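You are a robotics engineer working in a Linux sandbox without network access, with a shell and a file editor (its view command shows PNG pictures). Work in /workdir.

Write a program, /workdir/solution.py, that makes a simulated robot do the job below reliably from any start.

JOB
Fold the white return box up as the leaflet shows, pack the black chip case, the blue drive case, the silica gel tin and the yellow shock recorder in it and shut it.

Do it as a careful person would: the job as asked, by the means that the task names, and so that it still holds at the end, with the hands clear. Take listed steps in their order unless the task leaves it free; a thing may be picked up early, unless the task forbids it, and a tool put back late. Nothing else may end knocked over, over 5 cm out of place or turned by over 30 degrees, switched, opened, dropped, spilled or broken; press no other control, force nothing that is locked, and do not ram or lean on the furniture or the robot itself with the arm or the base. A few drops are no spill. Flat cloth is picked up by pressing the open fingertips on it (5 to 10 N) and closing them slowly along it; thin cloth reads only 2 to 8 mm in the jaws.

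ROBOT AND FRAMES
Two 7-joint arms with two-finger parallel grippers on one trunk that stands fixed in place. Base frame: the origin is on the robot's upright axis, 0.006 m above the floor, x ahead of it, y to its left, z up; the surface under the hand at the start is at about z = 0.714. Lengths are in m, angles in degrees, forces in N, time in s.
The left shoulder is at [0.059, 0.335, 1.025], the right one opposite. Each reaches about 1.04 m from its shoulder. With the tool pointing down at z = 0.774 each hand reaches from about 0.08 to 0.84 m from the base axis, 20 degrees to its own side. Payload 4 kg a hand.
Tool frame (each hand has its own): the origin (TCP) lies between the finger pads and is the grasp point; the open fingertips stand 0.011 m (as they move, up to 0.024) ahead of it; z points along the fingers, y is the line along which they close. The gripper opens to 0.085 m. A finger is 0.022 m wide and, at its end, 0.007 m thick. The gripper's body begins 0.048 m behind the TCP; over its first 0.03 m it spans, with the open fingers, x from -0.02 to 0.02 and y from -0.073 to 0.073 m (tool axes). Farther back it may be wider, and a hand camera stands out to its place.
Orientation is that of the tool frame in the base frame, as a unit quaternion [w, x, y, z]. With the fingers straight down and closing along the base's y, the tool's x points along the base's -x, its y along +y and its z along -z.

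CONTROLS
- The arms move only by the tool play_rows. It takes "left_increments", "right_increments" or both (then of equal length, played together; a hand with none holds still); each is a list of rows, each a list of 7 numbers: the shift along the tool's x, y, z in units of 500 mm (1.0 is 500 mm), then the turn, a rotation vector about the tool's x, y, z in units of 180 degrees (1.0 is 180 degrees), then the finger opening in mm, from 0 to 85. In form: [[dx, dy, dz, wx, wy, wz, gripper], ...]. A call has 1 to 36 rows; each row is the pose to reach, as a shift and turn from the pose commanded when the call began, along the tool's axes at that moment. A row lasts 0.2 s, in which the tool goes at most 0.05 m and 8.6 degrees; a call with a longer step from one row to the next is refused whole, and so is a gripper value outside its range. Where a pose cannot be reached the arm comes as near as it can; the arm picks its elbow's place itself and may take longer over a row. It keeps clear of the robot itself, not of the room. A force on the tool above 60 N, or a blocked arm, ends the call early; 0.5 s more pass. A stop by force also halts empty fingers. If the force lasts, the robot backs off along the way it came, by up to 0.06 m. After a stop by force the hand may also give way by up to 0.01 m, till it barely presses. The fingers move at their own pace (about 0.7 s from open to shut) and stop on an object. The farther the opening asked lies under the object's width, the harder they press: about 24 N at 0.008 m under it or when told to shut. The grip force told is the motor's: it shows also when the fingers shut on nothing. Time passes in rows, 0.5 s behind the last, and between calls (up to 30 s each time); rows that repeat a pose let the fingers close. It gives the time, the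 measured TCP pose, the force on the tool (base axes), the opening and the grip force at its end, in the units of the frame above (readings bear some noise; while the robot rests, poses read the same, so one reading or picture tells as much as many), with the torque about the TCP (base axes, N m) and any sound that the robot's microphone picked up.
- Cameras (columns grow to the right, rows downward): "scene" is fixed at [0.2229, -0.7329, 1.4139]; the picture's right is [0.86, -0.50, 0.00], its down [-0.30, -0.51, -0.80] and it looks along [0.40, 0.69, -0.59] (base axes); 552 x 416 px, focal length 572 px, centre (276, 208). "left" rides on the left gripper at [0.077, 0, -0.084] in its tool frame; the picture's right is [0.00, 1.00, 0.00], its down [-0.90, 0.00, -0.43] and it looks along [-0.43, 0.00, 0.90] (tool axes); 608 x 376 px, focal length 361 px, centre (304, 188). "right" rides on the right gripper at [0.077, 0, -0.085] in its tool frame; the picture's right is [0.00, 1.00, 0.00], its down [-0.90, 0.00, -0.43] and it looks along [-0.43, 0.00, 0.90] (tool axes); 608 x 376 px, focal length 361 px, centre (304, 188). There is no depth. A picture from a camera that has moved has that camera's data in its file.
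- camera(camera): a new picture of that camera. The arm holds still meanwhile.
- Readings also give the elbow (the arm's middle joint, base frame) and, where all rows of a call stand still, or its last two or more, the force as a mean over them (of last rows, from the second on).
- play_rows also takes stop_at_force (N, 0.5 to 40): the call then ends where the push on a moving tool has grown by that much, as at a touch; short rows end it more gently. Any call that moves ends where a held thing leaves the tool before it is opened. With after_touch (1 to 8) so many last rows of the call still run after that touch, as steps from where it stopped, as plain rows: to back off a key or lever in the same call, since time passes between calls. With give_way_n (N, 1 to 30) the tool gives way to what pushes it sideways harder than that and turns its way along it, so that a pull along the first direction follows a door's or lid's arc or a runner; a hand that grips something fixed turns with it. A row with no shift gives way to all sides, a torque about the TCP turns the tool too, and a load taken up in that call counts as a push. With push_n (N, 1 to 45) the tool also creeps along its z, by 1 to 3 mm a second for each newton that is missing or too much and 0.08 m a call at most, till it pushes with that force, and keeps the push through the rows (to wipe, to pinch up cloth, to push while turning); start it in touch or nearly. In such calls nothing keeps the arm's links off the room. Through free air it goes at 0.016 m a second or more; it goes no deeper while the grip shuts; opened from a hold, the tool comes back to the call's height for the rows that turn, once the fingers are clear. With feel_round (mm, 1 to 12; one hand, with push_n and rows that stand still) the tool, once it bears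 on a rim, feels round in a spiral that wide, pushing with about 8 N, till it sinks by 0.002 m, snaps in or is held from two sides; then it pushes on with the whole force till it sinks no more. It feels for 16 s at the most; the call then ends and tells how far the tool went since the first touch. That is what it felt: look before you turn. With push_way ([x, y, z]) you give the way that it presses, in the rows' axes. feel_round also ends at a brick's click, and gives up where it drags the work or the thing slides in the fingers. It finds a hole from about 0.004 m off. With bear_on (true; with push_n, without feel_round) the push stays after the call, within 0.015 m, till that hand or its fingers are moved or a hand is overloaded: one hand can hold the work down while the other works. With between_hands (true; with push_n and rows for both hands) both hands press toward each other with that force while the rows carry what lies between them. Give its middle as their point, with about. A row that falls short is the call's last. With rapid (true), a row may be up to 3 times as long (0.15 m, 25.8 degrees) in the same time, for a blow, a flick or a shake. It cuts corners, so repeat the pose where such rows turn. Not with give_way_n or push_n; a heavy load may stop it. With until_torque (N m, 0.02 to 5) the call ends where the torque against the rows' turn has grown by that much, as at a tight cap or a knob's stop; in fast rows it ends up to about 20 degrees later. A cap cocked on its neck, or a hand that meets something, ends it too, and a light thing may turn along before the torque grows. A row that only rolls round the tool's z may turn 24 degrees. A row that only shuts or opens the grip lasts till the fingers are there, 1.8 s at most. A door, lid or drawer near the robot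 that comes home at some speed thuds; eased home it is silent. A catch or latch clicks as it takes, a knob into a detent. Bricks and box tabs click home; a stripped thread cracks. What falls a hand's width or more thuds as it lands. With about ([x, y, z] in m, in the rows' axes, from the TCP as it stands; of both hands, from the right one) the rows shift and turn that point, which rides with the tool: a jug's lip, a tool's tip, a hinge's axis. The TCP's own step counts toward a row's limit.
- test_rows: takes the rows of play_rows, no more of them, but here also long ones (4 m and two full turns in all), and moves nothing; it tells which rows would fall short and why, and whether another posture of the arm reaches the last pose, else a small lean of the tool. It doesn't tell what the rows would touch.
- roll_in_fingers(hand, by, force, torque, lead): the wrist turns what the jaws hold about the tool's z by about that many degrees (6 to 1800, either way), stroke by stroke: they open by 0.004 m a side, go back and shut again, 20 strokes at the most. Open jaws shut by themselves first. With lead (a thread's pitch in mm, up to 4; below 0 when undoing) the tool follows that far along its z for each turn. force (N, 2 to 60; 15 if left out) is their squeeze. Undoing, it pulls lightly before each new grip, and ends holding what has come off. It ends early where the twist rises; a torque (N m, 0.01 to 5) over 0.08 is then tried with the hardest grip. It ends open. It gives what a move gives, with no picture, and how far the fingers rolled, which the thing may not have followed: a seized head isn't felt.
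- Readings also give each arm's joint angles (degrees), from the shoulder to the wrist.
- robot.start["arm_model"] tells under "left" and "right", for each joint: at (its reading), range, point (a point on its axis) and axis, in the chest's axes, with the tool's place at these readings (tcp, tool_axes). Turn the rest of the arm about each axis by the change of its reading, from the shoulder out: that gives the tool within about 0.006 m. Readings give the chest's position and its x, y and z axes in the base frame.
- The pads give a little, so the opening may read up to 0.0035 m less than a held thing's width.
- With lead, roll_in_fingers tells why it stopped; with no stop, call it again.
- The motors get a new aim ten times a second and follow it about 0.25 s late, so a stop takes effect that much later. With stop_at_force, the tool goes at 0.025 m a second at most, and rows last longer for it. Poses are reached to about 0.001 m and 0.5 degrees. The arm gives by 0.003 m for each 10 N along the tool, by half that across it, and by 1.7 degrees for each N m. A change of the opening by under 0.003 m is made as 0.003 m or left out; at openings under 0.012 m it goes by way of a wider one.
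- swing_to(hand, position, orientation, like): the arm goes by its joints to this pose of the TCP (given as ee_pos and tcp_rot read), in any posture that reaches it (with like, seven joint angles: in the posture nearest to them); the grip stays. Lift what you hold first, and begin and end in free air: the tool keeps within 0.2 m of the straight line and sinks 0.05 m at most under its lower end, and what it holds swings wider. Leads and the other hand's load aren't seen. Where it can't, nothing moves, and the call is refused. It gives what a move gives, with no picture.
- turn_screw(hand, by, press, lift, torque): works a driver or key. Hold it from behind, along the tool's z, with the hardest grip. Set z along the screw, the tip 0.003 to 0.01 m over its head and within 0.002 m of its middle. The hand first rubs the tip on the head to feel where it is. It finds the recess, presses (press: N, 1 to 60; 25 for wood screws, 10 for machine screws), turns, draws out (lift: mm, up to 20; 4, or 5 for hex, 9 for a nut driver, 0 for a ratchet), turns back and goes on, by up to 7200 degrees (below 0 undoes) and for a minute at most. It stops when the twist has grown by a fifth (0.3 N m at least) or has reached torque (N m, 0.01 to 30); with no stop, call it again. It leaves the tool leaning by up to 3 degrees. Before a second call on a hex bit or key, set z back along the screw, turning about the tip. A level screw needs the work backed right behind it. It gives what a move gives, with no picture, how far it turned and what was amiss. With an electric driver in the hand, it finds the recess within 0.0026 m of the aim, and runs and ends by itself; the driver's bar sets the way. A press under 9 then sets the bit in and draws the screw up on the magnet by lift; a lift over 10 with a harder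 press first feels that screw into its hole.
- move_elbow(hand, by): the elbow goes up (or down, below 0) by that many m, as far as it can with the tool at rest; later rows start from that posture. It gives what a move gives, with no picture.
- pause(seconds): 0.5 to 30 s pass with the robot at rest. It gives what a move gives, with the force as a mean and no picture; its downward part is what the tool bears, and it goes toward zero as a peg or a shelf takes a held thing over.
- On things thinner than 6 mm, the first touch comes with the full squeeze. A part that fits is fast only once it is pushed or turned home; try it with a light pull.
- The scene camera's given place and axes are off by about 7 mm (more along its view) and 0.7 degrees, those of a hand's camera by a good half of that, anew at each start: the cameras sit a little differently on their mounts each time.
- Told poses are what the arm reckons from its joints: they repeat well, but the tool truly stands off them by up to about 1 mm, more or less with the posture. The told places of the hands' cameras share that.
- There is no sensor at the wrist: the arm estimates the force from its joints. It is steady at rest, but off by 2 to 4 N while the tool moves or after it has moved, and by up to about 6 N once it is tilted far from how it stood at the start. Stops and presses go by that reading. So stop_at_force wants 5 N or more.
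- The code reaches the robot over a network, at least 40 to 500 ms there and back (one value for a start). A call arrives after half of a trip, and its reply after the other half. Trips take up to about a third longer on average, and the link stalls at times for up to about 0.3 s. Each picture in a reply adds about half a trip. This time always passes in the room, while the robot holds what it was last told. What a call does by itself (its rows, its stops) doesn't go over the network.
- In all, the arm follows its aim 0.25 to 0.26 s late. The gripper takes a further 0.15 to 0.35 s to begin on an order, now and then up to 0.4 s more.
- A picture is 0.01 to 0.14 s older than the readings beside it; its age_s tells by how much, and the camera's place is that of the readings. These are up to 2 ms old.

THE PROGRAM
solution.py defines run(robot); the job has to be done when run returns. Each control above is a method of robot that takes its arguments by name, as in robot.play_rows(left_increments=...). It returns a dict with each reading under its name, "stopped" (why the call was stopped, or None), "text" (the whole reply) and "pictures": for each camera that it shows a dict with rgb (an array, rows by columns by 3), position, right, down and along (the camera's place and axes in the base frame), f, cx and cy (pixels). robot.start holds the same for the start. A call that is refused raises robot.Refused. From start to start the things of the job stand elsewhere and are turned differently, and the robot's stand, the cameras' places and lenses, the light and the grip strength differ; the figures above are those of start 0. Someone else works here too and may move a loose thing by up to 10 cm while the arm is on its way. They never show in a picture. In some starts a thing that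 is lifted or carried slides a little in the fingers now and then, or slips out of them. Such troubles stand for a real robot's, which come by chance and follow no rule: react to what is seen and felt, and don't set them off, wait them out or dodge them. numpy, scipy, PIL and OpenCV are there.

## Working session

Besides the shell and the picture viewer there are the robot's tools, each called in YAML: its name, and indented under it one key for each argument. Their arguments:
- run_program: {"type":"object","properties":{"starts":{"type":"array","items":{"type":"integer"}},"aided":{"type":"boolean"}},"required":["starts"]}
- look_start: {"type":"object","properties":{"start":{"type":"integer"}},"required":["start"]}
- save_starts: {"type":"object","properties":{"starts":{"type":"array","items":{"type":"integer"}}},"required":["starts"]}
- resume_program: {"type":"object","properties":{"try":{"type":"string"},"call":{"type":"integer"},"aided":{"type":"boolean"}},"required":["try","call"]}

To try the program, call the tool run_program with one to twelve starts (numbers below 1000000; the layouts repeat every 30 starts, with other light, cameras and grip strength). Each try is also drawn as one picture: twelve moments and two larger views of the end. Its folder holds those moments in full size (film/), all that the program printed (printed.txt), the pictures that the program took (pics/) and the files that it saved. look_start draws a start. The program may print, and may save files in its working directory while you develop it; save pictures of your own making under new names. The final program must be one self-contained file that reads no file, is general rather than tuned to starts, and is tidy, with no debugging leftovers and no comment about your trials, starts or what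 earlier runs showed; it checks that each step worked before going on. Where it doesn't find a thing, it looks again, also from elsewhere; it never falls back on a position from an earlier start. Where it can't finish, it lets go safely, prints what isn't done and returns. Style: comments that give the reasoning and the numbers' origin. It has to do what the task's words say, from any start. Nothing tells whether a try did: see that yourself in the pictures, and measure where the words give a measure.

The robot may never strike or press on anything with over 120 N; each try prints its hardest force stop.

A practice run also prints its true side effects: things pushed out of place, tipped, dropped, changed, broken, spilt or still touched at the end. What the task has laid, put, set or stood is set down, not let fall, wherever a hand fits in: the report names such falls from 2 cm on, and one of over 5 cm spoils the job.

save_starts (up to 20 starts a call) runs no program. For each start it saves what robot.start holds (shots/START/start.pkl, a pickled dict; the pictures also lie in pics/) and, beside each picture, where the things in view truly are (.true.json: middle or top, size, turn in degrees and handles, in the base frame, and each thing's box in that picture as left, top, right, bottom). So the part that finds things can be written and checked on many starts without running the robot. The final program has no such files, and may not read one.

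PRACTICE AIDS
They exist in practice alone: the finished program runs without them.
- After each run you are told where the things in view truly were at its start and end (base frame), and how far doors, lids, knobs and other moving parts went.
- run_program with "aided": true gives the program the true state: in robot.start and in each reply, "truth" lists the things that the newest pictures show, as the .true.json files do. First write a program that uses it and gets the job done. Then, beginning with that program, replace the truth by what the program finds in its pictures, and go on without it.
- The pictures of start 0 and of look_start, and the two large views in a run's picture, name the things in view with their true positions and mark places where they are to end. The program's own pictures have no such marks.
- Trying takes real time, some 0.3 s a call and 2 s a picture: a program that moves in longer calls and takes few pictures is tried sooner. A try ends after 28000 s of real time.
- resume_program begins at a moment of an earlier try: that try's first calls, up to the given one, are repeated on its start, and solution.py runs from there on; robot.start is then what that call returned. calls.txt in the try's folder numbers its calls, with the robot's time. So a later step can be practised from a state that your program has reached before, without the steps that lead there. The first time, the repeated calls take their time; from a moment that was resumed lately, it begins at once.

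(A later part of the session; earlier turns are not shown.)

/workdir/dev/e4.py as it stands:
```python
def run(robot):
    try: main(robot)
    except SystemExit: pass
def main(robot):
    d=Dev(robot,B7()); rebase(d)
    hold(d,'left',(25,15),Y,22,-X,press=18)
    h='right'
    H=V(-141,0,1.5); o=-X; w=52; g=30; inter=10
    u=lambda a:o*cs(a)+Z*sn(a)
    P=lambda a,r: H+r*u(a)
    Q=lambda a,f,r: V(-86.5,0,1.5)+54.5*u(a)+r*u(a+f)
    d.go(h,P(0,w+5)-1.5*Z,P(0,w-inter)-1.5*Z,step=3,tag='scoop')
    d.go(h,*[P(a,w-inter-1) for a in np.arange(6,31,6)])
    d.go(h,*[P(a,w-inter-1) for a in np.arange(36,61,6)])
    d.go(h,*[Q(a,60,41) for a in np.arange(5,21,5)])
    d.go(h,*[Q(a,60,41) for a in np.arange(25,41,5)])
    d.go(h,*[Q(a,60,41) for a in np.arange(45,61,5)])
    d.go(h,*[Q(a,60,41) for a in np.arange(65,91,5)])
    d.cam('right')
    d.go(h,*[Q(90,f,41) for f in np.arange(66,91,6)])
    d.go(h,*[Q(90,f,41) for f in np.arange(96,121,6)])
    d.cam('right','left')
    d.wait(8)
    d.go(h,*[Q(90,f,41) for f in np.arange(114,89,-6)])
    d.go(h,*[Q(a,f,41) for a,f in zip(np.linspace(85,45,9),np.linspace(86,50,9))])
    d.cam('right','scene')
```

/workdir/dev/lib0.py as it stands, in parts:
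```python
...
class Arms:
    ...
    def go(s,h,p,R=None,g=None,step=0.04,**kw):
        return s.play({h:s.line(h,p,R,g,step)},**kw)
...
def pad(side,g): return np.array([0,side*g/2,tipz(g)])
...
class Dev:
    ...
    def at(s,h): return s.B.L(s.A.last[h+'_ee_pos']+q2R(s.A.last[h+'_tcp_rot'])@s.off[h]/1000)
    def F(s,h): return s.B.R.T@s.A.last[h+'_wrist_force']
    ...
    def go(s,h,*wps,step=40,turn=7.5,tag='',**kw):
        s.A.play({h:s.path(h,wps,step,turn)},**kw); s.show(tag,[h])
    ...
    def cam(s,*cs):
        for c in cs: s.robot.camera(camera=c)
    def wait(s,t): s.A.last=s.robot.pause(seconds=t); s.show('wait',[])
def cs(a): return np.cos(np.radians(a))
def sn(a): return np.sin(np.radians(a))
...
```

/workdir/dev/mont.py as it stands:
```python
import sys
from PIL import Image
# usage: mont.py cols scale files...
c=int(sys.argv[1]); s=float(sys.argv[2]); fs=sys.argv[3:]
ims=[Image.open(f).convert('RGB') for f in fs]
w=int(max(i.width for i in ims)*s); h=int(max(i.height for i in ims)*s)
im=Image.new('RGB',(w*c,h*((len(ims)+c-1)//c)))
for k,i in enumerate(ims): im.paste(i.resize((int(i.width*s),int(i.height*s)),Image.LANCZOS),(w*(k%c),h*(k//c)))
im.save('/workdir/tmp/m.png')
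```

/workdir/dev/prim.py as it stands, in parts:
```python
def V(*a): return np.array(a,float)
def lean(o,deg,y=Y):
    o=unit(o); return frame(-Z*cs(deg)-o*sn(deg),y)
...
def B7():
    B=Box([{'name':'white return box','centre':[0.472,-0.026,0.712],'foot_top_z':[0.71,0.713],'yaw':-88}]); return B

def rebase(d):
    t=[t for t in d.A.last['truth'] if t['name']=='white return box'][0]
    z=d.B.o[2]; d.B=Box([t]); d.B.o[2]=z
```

resume_program:
  try: "013_start7"
  call: 57
  aided: true

```text
start 7: the program ran to its end; ended at 190 s after 19 calls; force stops 0; side effects: rb box is still touched; picture: runs/017_start7/film.png
truly, at the start (base frame, m): white return box middle [0.472, -0.026, 0.712], turned -88.0 degrees; black chip case middle [0.285, -0.227, 0.719], turned 82.0 degrees; white return box inside top [0.474, -0.026, 0.713], turned -88.0 degrees; blue drive case middle [0.394, -0.236, 0.719], turned -150.0 degrees; silica gel tin middle [0.53, -0.228, 0.719], turned -90.0 degrees; yellow shock recorder middle [0.636, -0.23, 0.719], turned 154.0 degrees; folded blue t-shirt middle [0.446, -0.462, 0.74], turned -92.0 degrees; folded blue t-shirt middle [0.464, -0.458, 0.719], turned -95.0 degrees; white return box front wall middle [0.36, -0.03, 0.712], turned to -0.0 degrees (shut 90.0, open 0.0); white return box wall top middle [0.331, -0.031, 0.712], turned to -0.0 degrees (shut 90.0, open 0.0); white return box inner wall middle [0.302, -0.032, 0.712], turned to -0.0 degrees (shut 90.0, open 0.0); white return box left front ear middle [0.355, 0.097, 0.712], turned to -0.0 degrees (shut 90.0, open 0.0); white return box left side middle [0.467, 0.101, 0.712], turned to 0.0 degrees (shut 90.0, open 0.0); white return box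 right front ear middle [0.364, -0.157, 0.712], turned to -0.0 degrees (shut 90.0, open 0.0); return box leaflet middle [0.807, -0.439, 0.843], turned -96.0 degrees; white return box right side middle [0.476, -0.153, 0.712], turned to 0.0 degrees (shut 90.0, open 0.0)
truly, at the end (base frame, m): white return box middle [0.482, -0.028, 0.712], turned -88.0 degrees; black chip case middle [0.285, -0.227, 0.719], turned 82.0 degrees; white return box inside top [0.484, -0.028, 0.713], turned -88.0 degrees; blue drive case middle [0.394, -0.236, 0.719], turned -150.0 degrees; silica gel tin middle [0.53, -0.228, 0.719], turned -90.0 degrees; yellow shock recorder middle [0.636, -0.23, 0.719], turned 154.0 degrees; white return box left back ear middle [0.564, 0.055, 0.744], turned to 85.9 degrees (shut 90.0, open 0.0); white return box left side middle [0.478, 0.079, 0.737], turned to 75.8 degrees (shut 90.0, open 0.0); white return box back wall middle [0.594, -0.024, 0.712], turned to 0.0 degrees (shut 90.0, open 0.0); white return box front wall middle [0.37, -0.032, 0.712], turned to 0.2 degrees (shut 90.0, open 0.0); white return box wall top middle [0.341, -0.033, 0.712], turned to 5.1 degrees (shut 90.0, open 0.0); white return box inner wall middle [0.313, -0.034, 0.718], turned to 6.9 degrees (shut 90.0, open 0.0); white return box left front ear middle [0.391, 0.048, 0.744], turned to 79.4 degrees (shut 90.0, open 0.0); white return box right front ear middle [0.397, -0.11, 0.743], turned to 80.6 degrees (shut 90.0, open 0.0); white return box right back ear middle [0.57, -0.104, 0.742], turned to 87.0 degrees (shut 90.0, open 0.0); white return box right side middle [0.486, -0.135, 0.737], turned to 78.7 degrees (shut 90.0, open 0.0)
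truly, parts that move: white return box front wall turns from 90 (shut) to 0 (open) degrees: -0 at the start, -0 to 4.1 on the way, 0.2 at the end; white return box wall top turns from 90 (shut) to 0 (open) degrees: -0 at the start, -0 to 21 on the way, 5.1 at the end; white return box inner wall turns from 90 (shut) to 0 (open) degrees: -0 at the start, -0 to 21.9 on the way, 6.9 at the end; white return box left front ear turns from 90 (shut) to 0 (open) degrees: -0 at the start, -0 to 79.4 on the way, 79.4 at the end; white return box left side turns from 90 (shut) to 0 (open) degrees: 0 at the start, 0 to 75.8 on the way, 75.8 at the end; white return box right front ear turns from 90 (shut) to 0 (open) degrees: -0 at the start, -0 to 80.7 on the way, 80.6 at the end; white return box right side turns from 90 (shut) to 0 (open) degrees: 0 at the start, 0 to 78.7 on the way, 78.7 at the end; white return box left back ear turns from 90 (shut) to 0 (open) degrees: 86.1 at the start, 85.9 to 86.1 on the way, 85.9 at the end
```

```bash
cd /workdir; cat runs/017_start7/log.txt; ls runs/017_start7/pics
```

```text
resume 155.7 155.7
160s  l:[25.5 14.1 18.3] F[1 -0 1] g0 box[0 0 2]0/0 LBE=86 LS=76 RBE=87 RFE=81 LFE=79 RS=79  
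161s hold l:[26.0 14.3 6.4] F[-8 8 37] g0  
164s scoop r:[-189.2 -0.9 1.4] F[-10 -1 4] g31 box[3 -0 2]0/0  
166s  r:[-183.4 -2.4 21.2] F[-11 -1 -0] g32 box[5 -1 2]0/0 IW=7 WT=7 FW=4  
167s  r:[-169.5 -2.1 37.2] F[-13 -3 4] g32 box[8 -1 2]0/0 IW=22 WT=21 FW=-0  
169s  r:[-144.8 -0.8 61.0] F[-0 0 -2] g30 IW=7 WT=5  
170s  r:[-120.8 -0.4 77.3] F[-1 1 -1] g30  
172s  r:[-92.9 -0.8 83.8] F[0 -1 -0] g30  
173s  r:[-50.9 -1.4 76.1] F[-3 -2 0] g30  
175s  r:[-45.7 -0.8 55.3] F[-0 0 1] g30  
177s  r:[-50.9 -0.2 34.9] F[0 -2 2] g30  
185s wait  
187s  r:[-45.3 -0.3 56.1] F[-1 1 -3] g30  
190s  r:[-121.5 -0.4 80.8] F[2 -0 0] g30  
089_right.json
089_right.png
092_right.json
092_right.png
093_left.json
093_left.png
098_right.json
098_right.png
099_scene.json
099_scene.png
```

```bash
cd /workdir; cat runs/016_start7/log.txt; cat dev/e3.py; cat runs/011_start7/log.txt | head -30; python dev/mont.py 2 1 runs/017_start7/film/0[2-5]*.png
```

```text
{'stopped': None, 'text': 'right hand would fall short: row 14, 15, 16, 17, 18, 19, 20, 21, 22, 23, 24 (row 14: joint 4 at its end (1 is at the shoulder); short by 0.009 m and 0.0 degrees; no clear posture reaches the last pose from here)', 'right hand would fall short': 'row 14, 15, 16, 17, 18, 19, 20, 21, 22, 23, 24 (row 14: joint 4 at its end (1 is at the shoulder); short by 0.009 m and 0.0 degrees; no clear posture reaches the last pose from here)', 'truth': [{'name': 'white return box', 'centre': [0.472, -0.026, 0.712], 'size': [0.203, 0.173, 0.003], 'yaw': -88.0, 'tilt': 0, 'foot_top_z': [0.71, 0.713]}, {'name': 'black chip case', 'centre': [0.285, -0.227, 0.719], 'size': [0.051, 0.051, 0.017], 'yaw': 82.0, 'tilt': 0, 'foot_top_z': [0.71, 0.727]}, {'name': 'white return box inside', 'top': [0.474, -0.026, 0.713], 'size': [0.176, 0.136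], 'yaw': -88.0}, {'name': 'blue drive case', 'centre': [0.394, -0.236, 0.719], 'size': [0.068, 0.032, 0.017], 'yaw': -150.0, 'tilt': 0, 'foot_top_z': [0.71, 0.727]}, {'name': 'silica gel tin', 'centre': [0.53, -0.228, 0.719], 'size': [0.046, 0.045, 0.017], 'yaw': -90.0, 'tilt': 0, 'foot_top_z': [0.71, 0.727]}, {'name': 'yellow shock recorder', 'centre': [0.636, -0.23, 0.719], 'size': [0.06, 0.036, 0.018], 'yaw': 154.0, 'tilt': 0, 'foot_top_z': [0.71, 0.728]}, {'name': 'white return box right side', 'centre': [0.476, -0.153, 0.712], 'moves': 'turns', 'axis': [-1.0, -0.04, 0.0], 'pivot': [0.476, -0.128, 0.712], 'now': 0.0, 'shut_open': [90.0, 0.0]}, {'name': 'white return box right front ear', 'centre': [0.364, -0.157, 0.712], 'handles': [[0.341, -0.154, 0.712]], 'moves': 'turns', 'axis': [-0.04, 1.0, 0.0], 'pivot': [0.393, -0.157, 0.712], 'now': -0.0, 'shut_open': [90.0, 0.0]}, {'name': 'white return box right back ear', 'centre': [0.588, -0.149, 0.712], 'handles': [[0.61, -0.144, 0.712]], 'moves': 'turns', 'axis': [0.04, -1.0, 0.0], 'pivot': [0.56, -0.151, 0.712], 'now': 0.0, 'shut_open': [90.0, 0.0]}, {'name': 'white return box front wall', 'centre': [0.36, -0.03, 0.712], 'moves': 'turns', 'axis': [-0.04, 1.0, 0.0], 'pivot': [0.385, -0.029, 0.712], 'now': -0.0, 'shut_open': [90.0, 0.0]}, {'name': 'white return box wall top', 'centre': [0.331, -0.031, 0.712], 'moves': 'turns', 'axis': [-0.04, 1.0, 0.0], 'pivot': [0.334, -0.031, 0.712], 'now': -0.0, 'shut_open': [90.0, 0.0]}, {'name': 'white return box back wall', 'centre': [0.584, -0.022, 0.712], 'moves': 'turns', 'axis': [0.04, -1.0, 0.0], 'pivot': [0.558, -0.023, 0.712], 'now': -0.0, 'shut_open': [90.0, 0.0]}, {'name': 'white return box inner wall', 'centre': [0.302, -0.032, 0.712], 'handles': [[0.285, -0.033, 0.712]],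 'moves': 'turns', 'axis': [-0.04, 1.0, 0.0], 'pivot': [0.328, -0.031, 0.712], 'now': -0.0, 'shut_open': [90.0, 0.0]}, {'name': 'folded blue t-shirt', 'centre': [0.446, -0.462, 0.74], 'size': [0.286, 0.372, 0.02], 'yaw': -92.0, 'tilt': 0, 'foot_top_z': [0.73, 0.75]}, {'name': 'folded blue t-shirt', 'centre': [0.464, -0.458, 0.719], 'size': [0.286, 0.372, 0.02], 'yaw': -95.0, 'tilt': 0, 'foot_top_z': [0.707, 0.732]}, {'name': 'white return box right lid wing', 'centre': [0.699, -0.135, 0.712], 'handles': [[0.711, -0.15, 0.712]], 'moves': 'turns', 'axis': [-1.0, -0.04, 0.0], 'pivot': [0.695, -0.115, 0.712], 'now': 0.0, 'shut_open': [90.0, 0.0]}], 'pictures': {}}
-0.15 0.4 right hand would fall short: row 14, 15, 16, 17, 18, 19, 20, 21, 22, 23, 24 (row 14: joint 4 at its end (1 is at the shoulder); short by 0.009 m and 0.0 degrees; no clear posture reaches the last pose from here)
-0.15 0.3 right hand would fall short: row 3, 4, 5, 6, 7, 8, 9, 10, 11, 12, 13, 14, 15, 16, 17, 18, 19, 20, 21, 22, 23, 24 (row 3: joint 4 at its end (1 is at the shoulder); short by 0.006 m and 0.0 degrees; no clear posture reaches the las
-0.05 0.3 right hand would fall short: row 18, 19, 20, 21, 22, 23, 24 (row 18: the arm would meet the robot's body; short by 0.008 m and 0.0 degrees; no clear posture reaches the last pose from here)
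-0.05 0.3 right hand would fall short: row 18, 19, 20, 21, 22, 23, 24 (row 18: the arm would meet the robot's body; short by 0.009 m and 0.0 degrees; no clear posture reaches the last pose from here)
0.03 0.3 right hand would fall short: row 18, 19, 20, 21, 22, 23, 24 (row 18: the arm would meet the robot's body; short by 0.008 m and 0.0 degrees; no clear posture reaches the last pose from here)
0.03 0.3 right hand would fall short: row 10, 11, 12, 13, 14, 15, 16, 17, 18, 19, 20, 21, 22, 23, 24 (row 10: the arm would meet the robot's body; short by 0.01 m and 0.0 degrees; no clear posture reaches the last pose from here)
0.1 0.3 right hand would fall short: row 18, 19, 20, 21, 22, 23, 24 (row 18: the arm would meet the robot's body; short by 0.008 m and 0.0 degrees; no clear posture reaches the last pose from here)
0.1 0.3 right hand would fall short: row 10, 11, 12, 13, 14, 15, 16, 17, 18, 19, 20, 21, 22, 23, 24 (row 10: the arm would meet the robot's body; short by 0.006 m and 0.0 degrees; no clear posture reaches the last pose from here)
0.18 0.3 right hand would fall short: row 18, 19, 20, 21, 22, 23, 24 (row 18: the arm would meet the robot's body; short by 0.008 m and 0.0 degrees; no clear posture reaches the last pose from here)
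0.18 0.4 right hand would fall short: row 10, 11, 12, 13, 14, 15, 16, 17, 18, 19, 20, 21, 22, 23, 24 (row 10: the arm would meet the robot's body; short by 0.01 m and 0.0 degrees; no clear posture reaches the last pose from here)
hands 0 left hand would fall short: row 23, 24, 25, 26, 27, 28, 29, 30, 31 (row 23: the arm would meet the other arm; short by 0.008 m and 0.0 degrees; no clear posture reaches the last pose from here; it does with the tool turned by [-30.0, 0.0, 0.0] degrees about the base axes)
hands 90 left hand would fall short: row 23, 24, 25, 26, 27, 28, 29, 30, 31 (row 23: the arm would meet the other arm; short by 0.01 m and 0.0 degrees; no clear posture reaches the last pose from here; it does with the tool turned by [0.0, -30.0, 0.0] degrees about the base axes)
hands 180 left hand would fall short: row 22, 23, 24, 25, 26, 27, 28, 29, 30, 31 (row 22: the arm would meet the other arm; short by 0.008 m and 0.0 degrees; no clear posture reaches the last pose from here; it does with the tool turned by [0.0, -30.0, 0.0] degrees about the base axes)
10s  r:[-0.2 -160.6 100.4] F[1 2 -0] g30 box[0 0 2]0/0  
13s  l:[0.1 59.8 99.9] F[2 -2 0] g0  
14s  l:[0.2 58.9 14.4] F[-0 -1 1] g0  
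16s back edge l:[-0.1 59.5 3.1] F[-9 5 36] g0  
18s  r:[0.4 -160.1 8.8] F[-0 1 -0] g30  
20s  r:[0.1 -151.6 1.4] F[-2 -10 2] g31  
20s  l:[0.1 59.3 3.1] F[-9 5 36] g0 r:[0.1 -151.6 1.4] F[-2 -10 2] g31  
21s  r:[-0.0 -150.8 1.1] F[-1 -16 4] g32  
21s  l:[0.1 59.5 3.1] F[-9 5 36] g0 r:[-0.0 -150.8 1.1] F[-1 -16 4] g32  
23s  r:[1.1 -148.7 1.3] F[-1 -20 5] g33 box[1 1 2]0/0  
23s  l:[1.1 60.7 2.9] F[-8 8 37] g0 r:[1.1 -148.7 1.3] F[-1 -20 5] g33  
25s  r:[-0.0 -159.5 3.1] F[-0 1 -2] g30  
25s  l:[1.1 60.7 2.9] F[-8 8 36] g0 r:[-0.0 -159.5 3.1] F[-0 1 -2] g30  
26s  l:[0.2 59.7 30.1] F[-1 -0 0] g0  
27s  r:[0.8 -160.1 100.4] F[1 -0 -1] g30  
30s  l:[0.3 59.3 100.2] F[-0 -2 0] g0  
31s  l:[-0.0 59.6 14.6] F[0 -1 2] g0 box[0 0 2]0/0  
33s side edge l:[0.5 59.6 6.5] F[-7 7 42] g0  
34s  r:[0.1 -160.4 8.1] F[0 -0 1] g30  
36s  r:[0.2 -151.1 1.1] F[-1 -8 2] g31  
36s  l:[0.6 59.5 6.5] F[-7 7 42] g0 r:[0.2 -151.1 1.1] F[-1 -8 2] g31  
37s  r:[0.5 -150.3 1.0] F[-0 -16 2] g32  
37s  l:[0.7 59.5 6.5] F[-7 7 42] g0 r:[0.5 -150.3 1.0] F[-0 -16 2] g32  
39s  r:[0.6 -149.5 1.3] F[-0 -22 2] g33  
39s  l:[0.8 59.7 6.5] F[-7 8 42] g0 r:[0.6 -149.5 1.3] F[-0 -22 2] g33  
42s  r:[-0.8 -160.5 2.9] F[1 2 0] g30  
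42s  l:[0.9 59.7 6.5] F[-7 7 42] g0 r:[-0.8 -160.5 2.9] F[1 2 0] g30  
43s  l:[0.2 60.1 29.9] F[1 0 -1] g0 box[0 1 2]0/0  
44s  r:[-0.4 -160.4 100.4] F[-0 1 -1] g30  
46s  l:[-0.1 59.8 99.9] F[2 0 0] g0  
47s  l:[0.8 59.4 15.2] F[2 1 0] g0 box[0 0 2]0/0  
48s flat l:[0.0 59.8 2.6] F[-6 7 31] g0  
50s  r:[0.0 -159.9 8.3] F[0 0 -0] g30  
52s  r:[0.1 -151.5 1.2] F[-2 -9 2] g32 box[-0 -1 2]0/0  
52s  l:[0.3 59.6 2.6] F[-6 7 31] g0 r:[0.1 -151.5 1.2] F[-2 -9 2] g32  
54s  r:[0.0 -150.9 1.2] F[-1 -16 4] g33  
54s  l:[0.4 59.7 2.6] F[-6 7 31] g0 r:[0.0 -150.9 1.2] F[-1 -16 4] g33  
55s  r:[0.7 -147.5 1.2] F[-1 -19 3] g33 box[1 3 2]0/0  
55s  l:[1.9 60.8 2.5] F[-4 7 30] g0 r:[0.7 -147.5 1.2] F[-1 -19 3] g33  
57s  r:[-0.2 -159.9 4.3] F[-0 1 -2] g30  
57s  l:[1.9 60.7 2.5] F[-4 7 30] g0 r:[-0.2 -159.9 4.3] F[-0 1 -2] g30  
58s  l:[-0.1 60.3 30.2] F[2 -1 -1] g0  
61s  l:[0.3 59.4 200.2] F[1 -0 1] g0  
65s  r:[0.4 -200.8 150.6] F[1 0 -0] g85  
68s  l:[-0.1 59.1 200.1] F[2 0 0] g0  
70s  l:[0.5 60.2 200.2] F[3 -0 0] g40  
72s  l:[0.6 60.2 200.2] F[3 0 0] g85  
import time
def run(robot):
    d=Dev(robot,B7()); A=d.A
    def test(paths):
        a={h+'_increments':[[*map(float,A.R[h].T@(p-A.p[h])/0.5),*map(float,Rot.from_matrix(A.R[h].T@R).as_rotvec()/np.pi),float(g)] for p,R,g in v] for h,v in paths.items()}
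        t=time.time(); r=robot.test_rows(**a); return r,time.time()-t
    A.go('left',[0.45,0.4,1.0],g=0); A.go('right',[0.45,-0.2,0.9],rot(Z,90)@D,g=0)
    first=True
    for y in [-0.15,-0.05,0.03,0.1,0.18]:
        for R in [rot(Z,90)@D,lean(-X,20,-X)]:
            r,t=test({'right':[(V(0.4,y,0.74),R,30)]+[(V(x,y,0.74),R,30) for x in np.arange(0.33,0.1,-0.01)]})
            if first: log(r); first=False
            log(y,round(t,1),r['text'][:230])
    for yaw in [0,90,180]:
        R=rot(Z,yaw)@D
        r,t=test({'left':[(V(0.45,0.4,1.0),rot(Z,yaw/2)@D,0),(V(0.45,0.1,0.9),R,0)]+[(V(0.45,y,0.9),R,0) for y in np.arange(0.09,-0.19,-0.01)]})
        log('hands',yaw,r['text'][:300])
    for name,R in [('back edge',lean(Y,22,Y)),('side edge',lean(Y,22,-X)),('flat',lean(Y,0,-X))]:
        d.go('right',([0,-160,100],lean(-Y,10,Y),30,pad(-1,30)))
        d.go('left',([0,60,100],R,0)); rebase(d)
        d.go('left',[0,60,15]); d.go('left',[0,60,-14],step=6,tag=name)
        d.go('right',[0,-160,8])
        for y in [-146,-140,-134]:
            d.go('right',[0,-157 if y==-146 else y-5,0],[0,y,0],step=3); d.show()
        d.go('right',[0,-160,3],step=5); d.show()
        d.go('left',[0,60,30])
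    d.go('left',([0,60,200],D,0))
    d.go('right',([0,-200,150],lean(-Y,60,-X),85,pad(0,0)))
    d.cam('right')
    d.go('left',([0,60,200],rot(Z,90)@D,0)); d.cam('right')
    d.go('left',([0,60,200],None,40),[0,60,200],[0,60,200]); d.cam('right')
    d.go('left',([0,60,200],None,85),[0,60,200],[0,60,200]); d.cam('right')
2s  l:[-0.1 40.3 17.2] F[-0 1 1] g0 box[0 0 2]0/0  
4s hold l:[1.1 39.8 3.4] F[-4 6 27] g0  
7s  r:[-0.7 -158.1 9.6] F[1 1 0] g30  
9s scoop r:[-0.7 -151.1 1.4] F[-3 -12 3] g32  
12s  r:[-0.6 -131.7 40.5] F[-4 -15 9] g32 RS=51  
14s  r:[-0.1 -98.4 45.3] F[1 -3 3] g31 RS=96  
16s  r:[-0.5 -68.5 34.1] F[-0 -7 4] g31 RS=136 RFE=-2 RBE=-2  
46s wait box[1 -0 2]0/0 RFE=-5 RBE=-5  
48s  r:[-0.8 -143.4 59.6] F[1 1 -2] g30 RS=82 RFE=-1 RBE=-1  
51s  r:[-0.6 -200.0 149.3] F[1 1 -0] g30  
54s  l:[-0.0 200.3 150.0] F[0 -2 1] g0 box[0 0 2]0/0  
56s  r:[-0.1 -24.9 17.9] F[1 1 -0] g0  
58s hold r:[-0.4 -24.2 3.0] F[-7 -4 26] g0 box[1 -0 2]0/0  
60s  l:[-0.6 157.4 10.0] F[1 0 1] g30  
62s scoop l:[0.1 150.9 1.6] F[0 14 6] g32  
65s  l:[-0.2 131.9 40.5] F[-1 15 11] g32 LS=50  
67s  l:[0.1 99.1 44.8] F[1 3 3] g30 LS=94  
69s  l:[-0.0 68.6 34.1] F[1 6 4] g31 LS=136 LFE=-2 LBE=-2  
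79s wait LFE=-5 LBE=-5  
82s  l:[-0.4 143.5 58.4] F[1 -1 0] g30 LS=81 LFE=-1 LBE=-1  
84s  l:[-0.1 99.4 219.9] F[1 1 0] g30  
86s  l:[-128.5 142.1 33.1] F[4 1 -0] g75  
90s ear l:[-58.6 76.6 32.9] F[2 -0 1] g75 box[2 -0 2]0/0 LFE=140  
92s pinch l:[-49.6 96.4 32.8] F[1 -1 -1] g16 LFE=164 LS=89  
95s ear l:[-117.9 77.5 83.1] F[2 0 2] g85 box[4 4 2]-1/0 LFE=68 LS=69  
97s  l:[128.5 142.9 33.1] F[2 0 0] g75  
101s ear l:[58.3 77.6 33.5] F[3 -0 -0] g75 LBE=144 LS=80  
102s pinch l:[49.1 100.8 32.7] F[3 -0 -1] g10 box[5 4 2]-1/0 LBE=172 LS=90  
106s ear l:[117.6 78.0 83.5] F[1 -1 -1] g85 box[4 4 2]-1/0 LBE=72 LS=65  
108s  l:[0.1 199.2 150.2] F[1 -1 0] g85  
```

View /workdir/tmp/m.png

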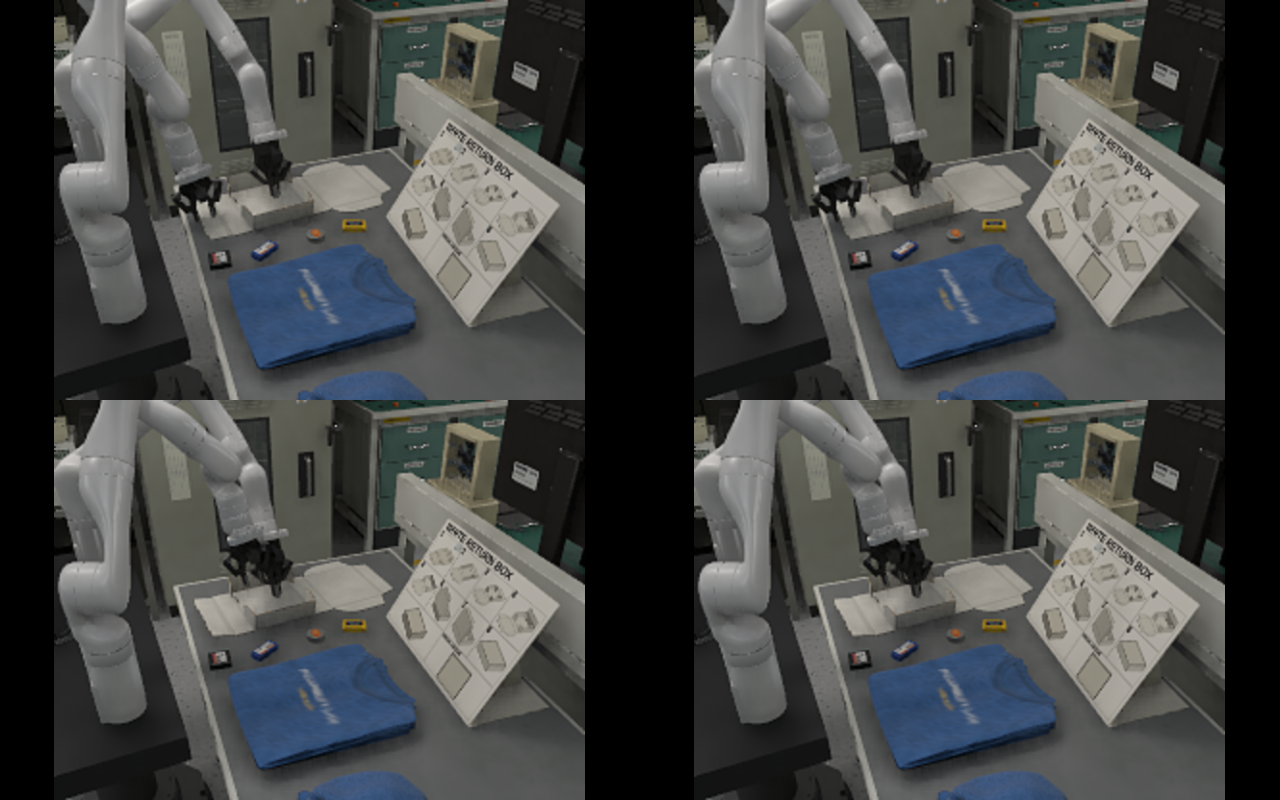

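```bash
cd /workdir; cat >> dev/prim.py <<'E'
def hold2(d,h,xy,R,want,z=3):
    p=d.at(h)
    d.go(h,[p[0],p[1],max(p[2],90)],([*xy,90],R,0,pad(0,0)),[*xy,z+15])
    F0=d.F(h); c=V(*xy,z-8)
    for k in range(3):
        d.go(h,c,step=6,tag='hold')
        e=V(*want)-(d.F(h)-F0)
        if np.abs(e).max()<2.5: break
        c=c-e*[0.7,0.7,0.5]
E
sed -i "s/hold(d,'left',(25,15),Y,22,-X,press=18)/hold2(d,'left',(25,15),lean(Y,22,-X),[6,0,32])/" dev/e4.py
cat runs/013_start7/state.txt dev/lib0.py dev/prim.py dev/e4.py > solution.py
```

```text
(no output)
```

resume_program:
  try: "013_start7"
  call: 57
  aided: true

```text
start 7: the program ran to its end; ended at 192 s after 21 calls; force stops 0; side effects: rb box is still touched; picture: runs/018_start7/film.png
truly, at the start (base frame, m): white return box middle [0.472, -0.026, 0.712], turned -88.0 degrees; black chip case middle [0.285, -0.227, 0.719], turned 82.0 degrees; white return box inside top [0.474, -0.026, 0.713], turned -88.0 degrees; blue drive case middle [0.394, -0.236, 0.719], turned -150.0 degrees; silica gel tin middle [0.53, -0.228, 0.719], turned -90.0 degrees; yellow shock recorder middle [0.636, -0.23, 0.719], turned 154.0 degrees; folded blue t-shirt middle [0.446, -0.462, 0.74], turned -92.0 degrees; folded blue t-shirt middle [0.464, -0.458, 0.719], turned -95.0 degrees; white return box front wall middle [0.36, -0.03, 0.712], turned to -0.0 degrees (shut 90.0, open 0.0); white return box wall top middle [0.331, -0.031, 0.712], turned to -0.0 degrees (shut 90.0, open 0.0); white return box inner wall middle [0.302, -0.032, 0.712], turned to -0.0 degrees (shut 90.0, open 0.0); white return box left front ear middle [0.355, 0.097, 0.712], turned to -0.0 degrees (shut 90.0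, open 0.0); white return box left side middle [0.467, 0.101, 0.712], turned to 0.0 degrees (shut 90.0, open 0.0); white return box right front ear middle [0.364, -0.157, 0.712], turned to -0.0 degrees (shut 90.0, open 0.0); return box leaflet middle [0.807, -0.439, 0.843], turned -96.0 degrees; white return box right side middle [0.476, -0.153, 0.712], turned to 0.0 degrees (shut 90.0, open 0.0)
truly, at the end (base frame, m): white return box middle [0.474, -0.027, 0.712], turned -88.0 degrees; black chip case middle [0.285, -0.227, 0.719], turned 82.0 degrees; white return box inside top [0.476, -0.027, 0.713], turned -88.0 degrees; blue drive case middle [0.394, -0.236, 0.719], turned -150.0 degrees; silica gel tin middle [0.53, -0.228, 0.719], turned -90.0 degrees; yellow shock recorder middle [0.636, -0.23, 0.719], turned 154.0 degrees; white return box left back ear middle [0.556, 0.057, 0.744], turned to 86.1 degrees (shut 90.0, open 0.0); white return box left side middle [0.47, 0.081, 0.737], turned to 75.8 degrees (shut 90.0, open 0.0); white return box back wall middle [0.587, -0.022, 0.712], turned to 0.0 degrees (shut 90.0, open 0.0); white return box front wall middle [0.362, -0.031, 0.712], turned to 0.1 degrees (shut 90.0, open 0.0); white return box wall top middle [0.333, -0.032, 0.712], turned to -0.6 degrees (shut 90.0, open 0.0); white return box inner wall middle [0.307, -0.033, 0.722], turned to 24.6 degrees (shut 90.0, open 0.0); white return box left front ear middle [0.383, 0.05, 0.744], turned to 79.4 degrees (shut 90.0, open 0.0); white return box right front ear middle [0.39, -0.108, 0.743], turned to 80.7 degrees (shut 90.0, open 0.0); white return box right back ear middle [0.562, -0.102, 0.742], turned to 87.1 degrees (shut 90.0, open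 0.0); white return box right side middle [0.479, -0.133, 0.737], turned to 78.7 degrees (shut 90.0, open 0.0)
truly, parts that move: white return box front wall turns from 90 (shut) to 0 (open) degrees: -0 at the start, -0 to 0.5 on the way, 0.1 at the end; white return box wall top turns from 90 (shut) to 0 (open) degrees: -0 at the start, -0.6 to 10.9 on the way, -0.6 at the end; white return box inner wall turns from 90 (shut) to 0 (open) degrees: -0 at the start, -0 to 40.8 on the way, 24.6 at the end; white return box left front ear turns from 90 (shut) to 0 (open) degrees: -0 at the start, -0 to 79.4 on the way, 79.4 at the end; white return box left side turns from 90 (shut) to 0 (open) degrees: 0 at the start, 0 to 75.8 on the way, 75.8 at the end; white return box right front ear turns from 90 (shut) to 0 (open) degrees: -0 at the start, -0 to 80.7 on the way, 80.7 at the end; white return box right side turns from 90 (shut) to 0 (open) degrees: 0 at the start, 0 to 78.7 on the way, 78.7 at the end; white return box left back ear turns from 90 (shut) to 0 (open) degrees: 86.1 at the start, 86.1 to 86.1 on the way, 86.1 at the end
```

```bash
cd /workdir; cat runs/018_start7/log.txt; ls runs/018_start7/pics
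```

```text
resume 155.7 155.7
160s  l:[25.5 14.1 18.3] F[1 -0 1] g0 box[0 0 2]0/0 LBE=86 LS=76 RBE=87 RFE=81 LFE=79 RS=79  
161s hold l:[26.1 14.1 6.6] F[-5 5 22] g0  
162s hold l:[26.0 14.1 6.6] F[2 -1 28] g0  
163s hold l:[26.0 14.0 6.6] F[4 0 32] g0  
165s scoop r:[-191.9 -0.4 1.3] F[-14 -0 5] g32  
167s  r:[-186.8 -1.2 21.6] F[-16 -0 0] g32 box[1 -0 2]0/0 IW=11 WT=11  
168s  r:[-171.6 -1.0 40.3] F[-17 -2 13] g32 IW=41  
170s  r:[-144.1 -0.4 60.5] F[-0 0 -1] g30 IW=25 WT=-1  
172s  r:[-120.9 -0.5 77.1] F[-0 -1 -1] g30  
174s  r:[-93.7 -0.0 84.0] F[-0 0 -1] g30  
175s  r:[-51.5 -0.7 76.2] F[-1 -2 -2] g30  
177s  r:[-47.3 1.9 58.5] F[-6 -2 6] g30  
179s  r:[-51.6 0.1 36.0] F[0 2 2] g30  
188s wait  
189s  r:[-49.5 0.0 53.4] F[-5 -0 -5] g30  
192s  r:[-122.3 -0.1 81.3] F[1 -1 -1] g30 box[0 0 2]0/0  
091_right.json
091_right.png
094_right.json
094_right.png
095_left.json
095_left.png
100_right.json
100_right.png
101_scene.json
101_scene.png
```

```bash
cd /workdir; cat > dev/e4.py <<'E'
def run(robot):
    try: main(robot)
    except SystemExit: pass
def main(robot):
    d=Dev(robot,B7()); rebase(d)
    hold2(d,'left',(25,15),lean(Y,22,-X),[6,0,32])
    h='right'
    H=V(-141,0,1.5); o=-X; w=52; g=30; inter=9
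    u=lambda a:o*cs(a)+Z*sn(a)
    P=lambda a,r: H+r*u(a)
    Q=lambda a,f,r: V(-86.5,0,1.5)+54.5*u(a)+r*u(a+f)
    d.go(h,P(0,w+5)-1.5*Z,P(0,w-inter)-1.5*Z,step=3,tag='scoop')
    d.go(h,*[P(a,w-inter) for a in np.arange(6,43,6)])
    d.go(h,P(30,w-3),P(20,w+3),P(15,w+10),P(0,w+10),step=8)
    T=lambda a,f: Q(a,f,52)-11*u(max(a+f,90))+5*X*(a+f<90)
    d.go(h,T(0,14),*[T(0,f) for f in np.arange(20,51,6)],step=6)
    d.go(h,*[T(a,50) for a in np.arange(5,21,5)])
    d.go(h,*[T(a,50) for a in np.arange(25,41,5)])
    d.go(h,*[T(a,50) for a in np.arange(45,61,5)])
    d.go(h,*[T(a,50) for a in np.arange(65,91,5)])
    d.cam('right')
    d.go(h,*[Q(90,f,41) for f in np.arange(54,91,6)])
    d.go(h,*[Q(90,f,41) for f in np.arange(96,121,6)])
    d.cam('right','left')
    d.wait(8)
    d.go(h,*[Q(90,f,41) for f in np.arange(114,89,-6)])
    d.go(h,*[Q(a,f,41) for a,f in zip(np.linspace(85,45,9),np.linspace(86,50,9))])
    d.cam('right','scene')
E
cat runs/013_start7/state.txt dev/lib0.py dev/prim.py dev/e4.py > solution.py
```

```text
(no output)
```

resume_program:
  try: "013_start7"
  call: 57
  aided: true

```text
start 7: the program ran to its end; ended at 196 s after 22 calls; force stops 0; side effects: none; picture: runs/019_start7/film.png
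truly, at the start (base frame, m): white return box middle [0.472, -0.026, 0.712], turned -88.0 degrees; black chip case middle [0.285, -0.227, 0.719], turned 82.0 degrees; white return box inside top [0.474, -0.026, 0.713], turned -88.0 degrees; blue drive case middle [0.394, -0.236, 0.719], turned -150.0 degrees; silica gel tin middle [0.53, -0.228, 0.719], turned -90.0 degrees; yellow shock recorder middle [0.636, -0.23, 0.719], turned 154.0 degrees; folded blue t-shirt middle [0.446, -0.462, 0.74], turned -92.0 degrees; folded blue t-shirt middle [0.464, -0.458, 0.719], turned -95.0 degrees; white return box front wall middle [0.36, -0.03, 0.712], turned to -0.0 degrees (shut 90.0, open 0.0); white return box wall top middle [0.331, -0.031, 0.712], turned to -0.0 degrees (shut 90.0, open 0.0); white return box inner wall middle [0.302, -0.032, 0.712], turned to -0.0 degrees (shut 90.0, open 0.0); white return box left front ear middle [0.355, 0.097, 0.712], turned to -0.0 degrees (shut 90.0, open 0.0); white return box left side middle [0.467, 0.101, 0.712], turned to 0.0 degrees (shut 90.0, open 0.0); white return box right front ear middle [0.364, -0.157, 0.712], turned to -0.0 degrees (shut 90.0, open 0.0); return box leaflet middle [0.807, -0.439, 0.843], turned -96.0 degrees; white return box right side middle [0.476, -0.153, 0.712], turned to 0.0 degrees (shut 90.0, open 0.0)
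truly, at the end (base frame, m): white return box middle [0.492, -0.02, 0.712], turned -84.0 degrees; black chip case middle [0.285, -0.227, 0.719], turned 82.0 degrees; white return box inside top [0.494, -0.02, 0.713], turned -84.0 degrees; blue drive case middle [0.394, -0.236, 0.719], turned -150.0 degrees; silica gel tin middle [0.53, -0.228, 0.719], turned -90.0 degrees; yellow shock recorder middle [0.636, -0.23, 0.719], turned 154.0 degrees; white return box inner wall middle [0.367, -0.034, 0.783], turned to 9.2 degrees (shut 90.0, open 0.0); white return box wall top middle [0.374, -0.033, 0.756], turned to 13.4 degrees (shut 90.0, open 0.0); white return box front wall middle [0.391, -0.031, 0.732], turned to 52.7 degrees (shut 90.0, open 0.0); white return box left side middle [0.481, 0.088, 0.736], turned to 73.0 degrees (shut 90.0, open 0.0); white return box left back ear middle [0.569, 0.07, 0.745], turned to 85.8 degrees (shut 90.0, open 0.0); white return box back wall middle [0.604, -0.008, 0.712], turned to -0.0 degrees (shut 90.0, open 0.0); white return box left front ear middle [0.396, 0.051, 0.745], turned to 79.5 degrees (shut 90.0, open 0.0); white return box right front ear middle [0.413, -0.109, 0.744], turned to 80.7 degrees (shut 90.0, open 0.0); white return box right back ear middle [0.585, -0.091, 0.744], turned to 86.8 degrees (shut 90.0, open 0.0); white return box right side middle [0.504, -0.127, 0.737], turned to 75.8 degrees (shut 90.0, open 0.0)
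truly, parts that move: white return box front wall turns from 90 (shut) to 0 (open) degrees: -0 at the start, -0 to 96.5 on the way, 52.7 at the end; white return box wall top turns from 90 (shut) to 0 (open) degrees: -0 at the start, -0 to 32 on the way, 13.4 at the end; white return box inner wall turns from 90 (shut) to 0 (open) degrees: -0 at the start, -0 to 23.6 on the way, 9.2 at the end; white return box left front ear turns from 90 (shut) to 0 (open) degrees: -0 at the start, -0 to 118.8 on the way, 79.5 at the end; white return box left side turns from 90 (shut) to 0 (open) degrees: 0 at the start, 0 to 75.8 on the way, 73 at the end; white return box right front ear turns from 90 (shut) to 0 (open) degrees: -0 at the start, -0 to 127 on the way, 80.7 at the end; white return box right side turns from 90 (shut) to 0 (open) degrees: 0 at the start, 0 to 78.7 on the way, 75.8 at the end; white return box left back ear turns from 90 (shut) to 0 (open) degrees: 86.1 at the start, 85.8 to 86.1 on the way, 85.8 at the end
```

```bash
cd /workdir; cat runs/019_start7/log.txt; ls runs/019_start7/pics
```

```text
resume 155.7 155.7
160s  l:[24.8 14.6 17.9] F[0 0 1] g0 box[0 0 2]0/0 LBE=86 LS=76 RBE=87 LFE=79 RFE=81 RS=79  
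161s hold l:[26.0 13.9 6.6] F[-5 5 22] g0  
162s hold l:[25.9 13.9 6.6] F[3 -1 27] g0  
163s hold l:[26.0 13.9 6.6] F[3 0 31] g0  
165s scoop r:[-191.6 -0.3 1.1] F[-13 1 5] g32  
167s  r:[-181.7 -0.9 30.8] F[-14 1 3] g32 IW=18 WT=16  
170s  r:[-202.8 -0.2 1.3] F[1 0 1] g30 box[1 -0 2]0/0 IW=4 WT=2  
172s  r:[-172.2 -0.8 31.0] F[-7 1 2] g31 IW=24 WT=21 FW=5  
173s  r:[-152.7 -0.9 57.7] F[-5 1 0] g30 FW=25  
175s  r:[-129.2 -0.6 77.5] F[-3 0 -1] g30 IW=17 WT=17 FW=48  
176s  r:[-99.7 -0.4 87.8] F[-3 0 0] g30 FW=69 RFE=84 LFE=83  
178s  r:[-57.2 -0.8 82.7] F[-7 -3 2] g30 IW=19 WT=20 FW=95 RFE=113 LFE=109  
181s  r:[-62.5 -1.1 65.0] F[-29 -6 23] g38 IW=14 WT=32 FW=96 LS=74 RFE=127 LFE=119 RS=77  
182s  r:[-53.0 1.0 40.4] F[-2 0 4] g39 box[5 2 2]1/0 IW=19 WT=29 FW=95 LS=73 RFE=110 LFE=105  ['stopped in row 5 (right hand): the held thing left the tool; the commanded pose is now the measured one']
191s wait  
193s  r:[-47.8 -0.4 49.4] F[-2 -1 3] g37 box[11 4 2]5/0 RFE=107  ['stopped in row 4 (right hand): the held thing left the tool; the commanded pose is now the measured one']
195s  r:[-121.7 0.1 80.1] F[1 0 -0] g29 box[18 6 2]4/0 IW=9 WT=13 FW=53 LFE=80 RFE=81  
092_right.json
092_right.png
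096_right.json
096_right.png
097_left.json
097_left.png
102_right.json
102_right.png
103_scene.json
103_scene.png
```

```bash
cd /workdir; for i in 008 009 010; do echo == $i; cat runs/${i}_start7/log.txt 2>/dev/null | cut -c1-150 | head -24; done
```

```text
== 008
23s  r:[-0.3 -164.5 60.6] F[1 1 -2] g0 box[0 0 2]0/0 RS=21  
24s  r:[-0.5 -160.8 9.8] F[-0 -0 -1] g0 box[0 0 2]0/0 RS=21  
26s  r:[-0.0 -141.9 26.7] F[-2 -12 2] g0 box[0 0 2]0/0 RS=41  
27s 70 r:[0.3 -117.1 43.1] F[-3 -7 6] g0 box[0 0 2]0/0 RS=75  
29s  r:[0.4 -150.1 12.8] F[-2 -12 8] g0 box[0 0 2]0/0 RS=23  
30s 90 r:[0.5 -101.7 45.7] F[-1 -4 6] g0 box[0 0 2]0/0 RS=92  
32s  r:[0.6 -140.9 27.6] F[-3 -9 9] g0 box[0 0 2]0/0 RS=42  
33s 105 r:[0.6 -90.5 43.8] F[1 -3 6] g0 box[0 0 2]0/0 RS=105  
35s  r:[0.7 -132.2 35.7] F[-2 -5 9] g0 box[0 0 2]0/0 RS=56  
36s 120 r:[0.8 -82.2 37.2] F[2 -3 3] g0 box[0 0 2]0/0 RS=119  
38s  r:[-0.6 -120.3 37.2] F[1 1 0] g0 box[0 0 2]0/0 RS=71  
39s 135 r:[-0.4 -73.5 30.4] F[-2 -5 3] g0 box[0 0 2]0/0 RS=135  
40s  r:[-0.0 -109.9 41.2] F[1 2 -1] g0 box[0 0 2]0/0 RS=83 RBE=-1 RFE=-1  
42s 150 r:[-0.2 -70.1 26.7] F[-2 -10 15] g0 box[0 0 2]0/0 RS=141 RFE=-11 RBE=-11  
43s  r:[-0.5 -100.0 41.5] F[-0 1 -0] g0 box[0 0 2]0/0 RS=95 RFE=-3 RBE=-3  
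49s wait box[1 -1 2]0/0 RS=95 RFE=-3 RBE=-3  
70s wait box[1 -1 2]0/0 RS=96 RFE=-3 RBE=-3  
== 009
2s  l:[-0.1 50.1 17.8] F[0 1 1] g0 box[0 0 2]0/0  
4s hold l:[0.3 49.9 3.4] F[-4 6 28] g0 box[0 0 2]0/0  
7s  r:[-0.6 -157.9 9.4] F[-0 1 0] g30 box[0 0 2]0/0  
9s scoop r:[-0.6 -151.2 1.4] F[-4 -12 4] g32 box[0 0 2]0/0  
12s  r:[-0.5 -131.7 40.5] F[-4 -14 8] g32 box[0 0 2]0/0 RS=51  
14s  r:[-0.4 -98.9 44.5] F[1 -4 2] g31 box[0 0 2]0/0 RS=95  
16s  r:[-0.5 -68.9 34.2] F[1 -7 3] g31 box[0 0 2]0/0 RS=136 RFE=-2 RBE=-2  
18s  r:[-0.7 -120.4 70.4] F[1 0 -1] g30 box[0 0 2]0/0 RS=69 RFE=-1 RBE=-1  
20s  r:[0.1 -199.3 149.5] F[1 -0 0] g30 box[0 0 2]0/0 RS=69 RFE=-1 RBE=-1  
22s  l:[0.0 200.4 150.4] F[1 -1 2] g0 box[0 0 2]0/0 RS=69 RBE=-1 RFE=-1  
25s  r:[0.3 -39.7 18.8] F[-0 0 -1] g0 box[0 0 2]0/0 RS=69 RBE=-1 RFE=-1  
27s hold r:[-0.0 -39.7 2.8] F[-6 -4 26] g0 box[0 0 2]0/0 RS=66 RBE=-1 RFE=-1  
29s  l:[-0.3 157.2 9.9] F[3 -0 -0] g30 box[0 0 2]0/0 RS=66 RBE=-1 RFE=-1  
31s scoop l:[-0.1 150.6 1.4] F[1 11 4] g32 box[0 0 2]0/0 RS=66 RBE=-1 RFE=-1  
34s  l:[0.2 131.1 40.8] F[0 14 10] g32 box[1 -0 2]0/0 LS=51 RS=66 RBE=-1 RFE=-1  
36s  l:[0.1 98.9 45.0] F[2 4 3] g30 box[1 -0 2]0/0 LS=94 RS=66 RBE=-1 RFE=-1  
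38s  l:[-0.0 68.8 33.9] F[0 6 3] g31 box[1 -0 2]0/0 LS=136 RS=66 LFE=-2 LBE=-2 RBE=-1 RFE=-1  
40s  l:[-0.4 119.6 70.2] F[0 -2 0] g30 box[1 -0 2]0/0 RS=66 LS=69 RBE=-1 RFE=-1 LFE=-1 LBE=-1  
42s  l:[-125.8 133.3 39.3] F[-0 8 17] g0 box[1 -0 2]0/0 LFE=-1 RS=66 RBE=-1 RFE=-1 LS=63 LBE=-1  
45s ear l:[-69.7 57.4 33.0] F[1 1 1] g0 box[4 -2 2]1/0 RS=66 LS=72 RFE=-1 RBE=-1 LBE=-1  
48s ear l:[-116.3 70.6 83.8] F[2 -1 -1] g0 box[4 -2 2]1/0 RS=66 RFE=-1 RBE=-1 LS=72 LBE=-1  
50s  l:[125.8 129.8 33.7] F[2 -0 1] g0 box[4 -2 2]1/0 RS=66 RFE=-1 RBE=-1 LS=72  
54s ear l:[66.1 58.8 33.6] F[2 -1 1] g0 box[4 -2 2]1/0 LBE=128 RS=66 LS=74 RFE=-1 RBE=-1  
56s ear l:[112.0 67.3 83.4] F[3 1 -1] g0 box[4 -2 2]1/0 RS=66 LBE=64 RFE=-1 RBE=-1 LS=70  
== 010
23s wait box[-0 -1 2]0/0 RS=69 RFE=-1 RBE=-1  
26s again 135 0 r:[0.6 -70.1 34.2] F[-0 -3 4] g31 box[-0 -1 2]0/0 RS=135 RBE=-2 RFE=-2  
29s  r:[1.3 -130.8 36.7] F[-1 1 -1] g30 box[1 -1 2]0/0 RS=72 RBE=-1 RFE=-1  
32s again 135 0 r:[1.1 -70.5 34.2] F[-1 -4 3] g31 box[1 -1 2]0/0 RS=135 RBE=-2 RFE=-2  
34s  r:[0.9 -130.4 36.0] F[1 2 0] g30 box[1 -1 2]0/0 RS=74 RBE=-1 RFE=-1  
36s again 135 0 r:[1.7 -70.4 34.2] F[2 -3 2] g31 box[1 -1 2]0/0 RS=135 RBE=-1 RFE=-1  
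38s  r:[1.4 -131.1 35.8] F[1 2 -0] g30 box[1 -1 2]0/0 RS=76 RBE=-1 RFE=-1  
41s again 135 10 r:[1.4 -70.4 33.9] F[-0 -4 3] g31 box[1 -1 2]0/0 RS=135 RBE=-2 RFE=-2  
52s wait box[1 -1 2]0/0 RS=135 RBE=-2 RFE=-2  
54s  r:[1.4 -130.0 36.2] F[1 2 0] g30 box[1 -1 2]0/0 RS=80 RBE=-1 RFE=-1  
64s wait box[1 -1 2]0/0 RS=80 RBE=-1 RFE=-1  
67s again 150 0 r:[1.2 -66.3 29.6] F[-3 -8 13] g32 box[1 -1 2]0/0 RS=142 RBE=-14 RFE=-14  
69s  r:[1.4 -130.4 35.4] F[1 2 -0] g30 box[1 -1 2]0/0 RS=82 RBE=-6 RFE=-6  
72s again 160 0 r:[1.5 -64.1 26.4] F[-5 -10 21] g32 box[1 -1 2]0/0 RS=147 RBE=-27 RFE=-27  
74s  r:[1.0 -130.6 36.4] F[0 1 -1] g30 box[1 -1 2]0/0 RS=84 RBE=-17 RFE=-17  
```

```bash
cd /workdir; python dev/mont.py 2 1 runs/019_start7/pics/*.png
```

```text
(no output)
```

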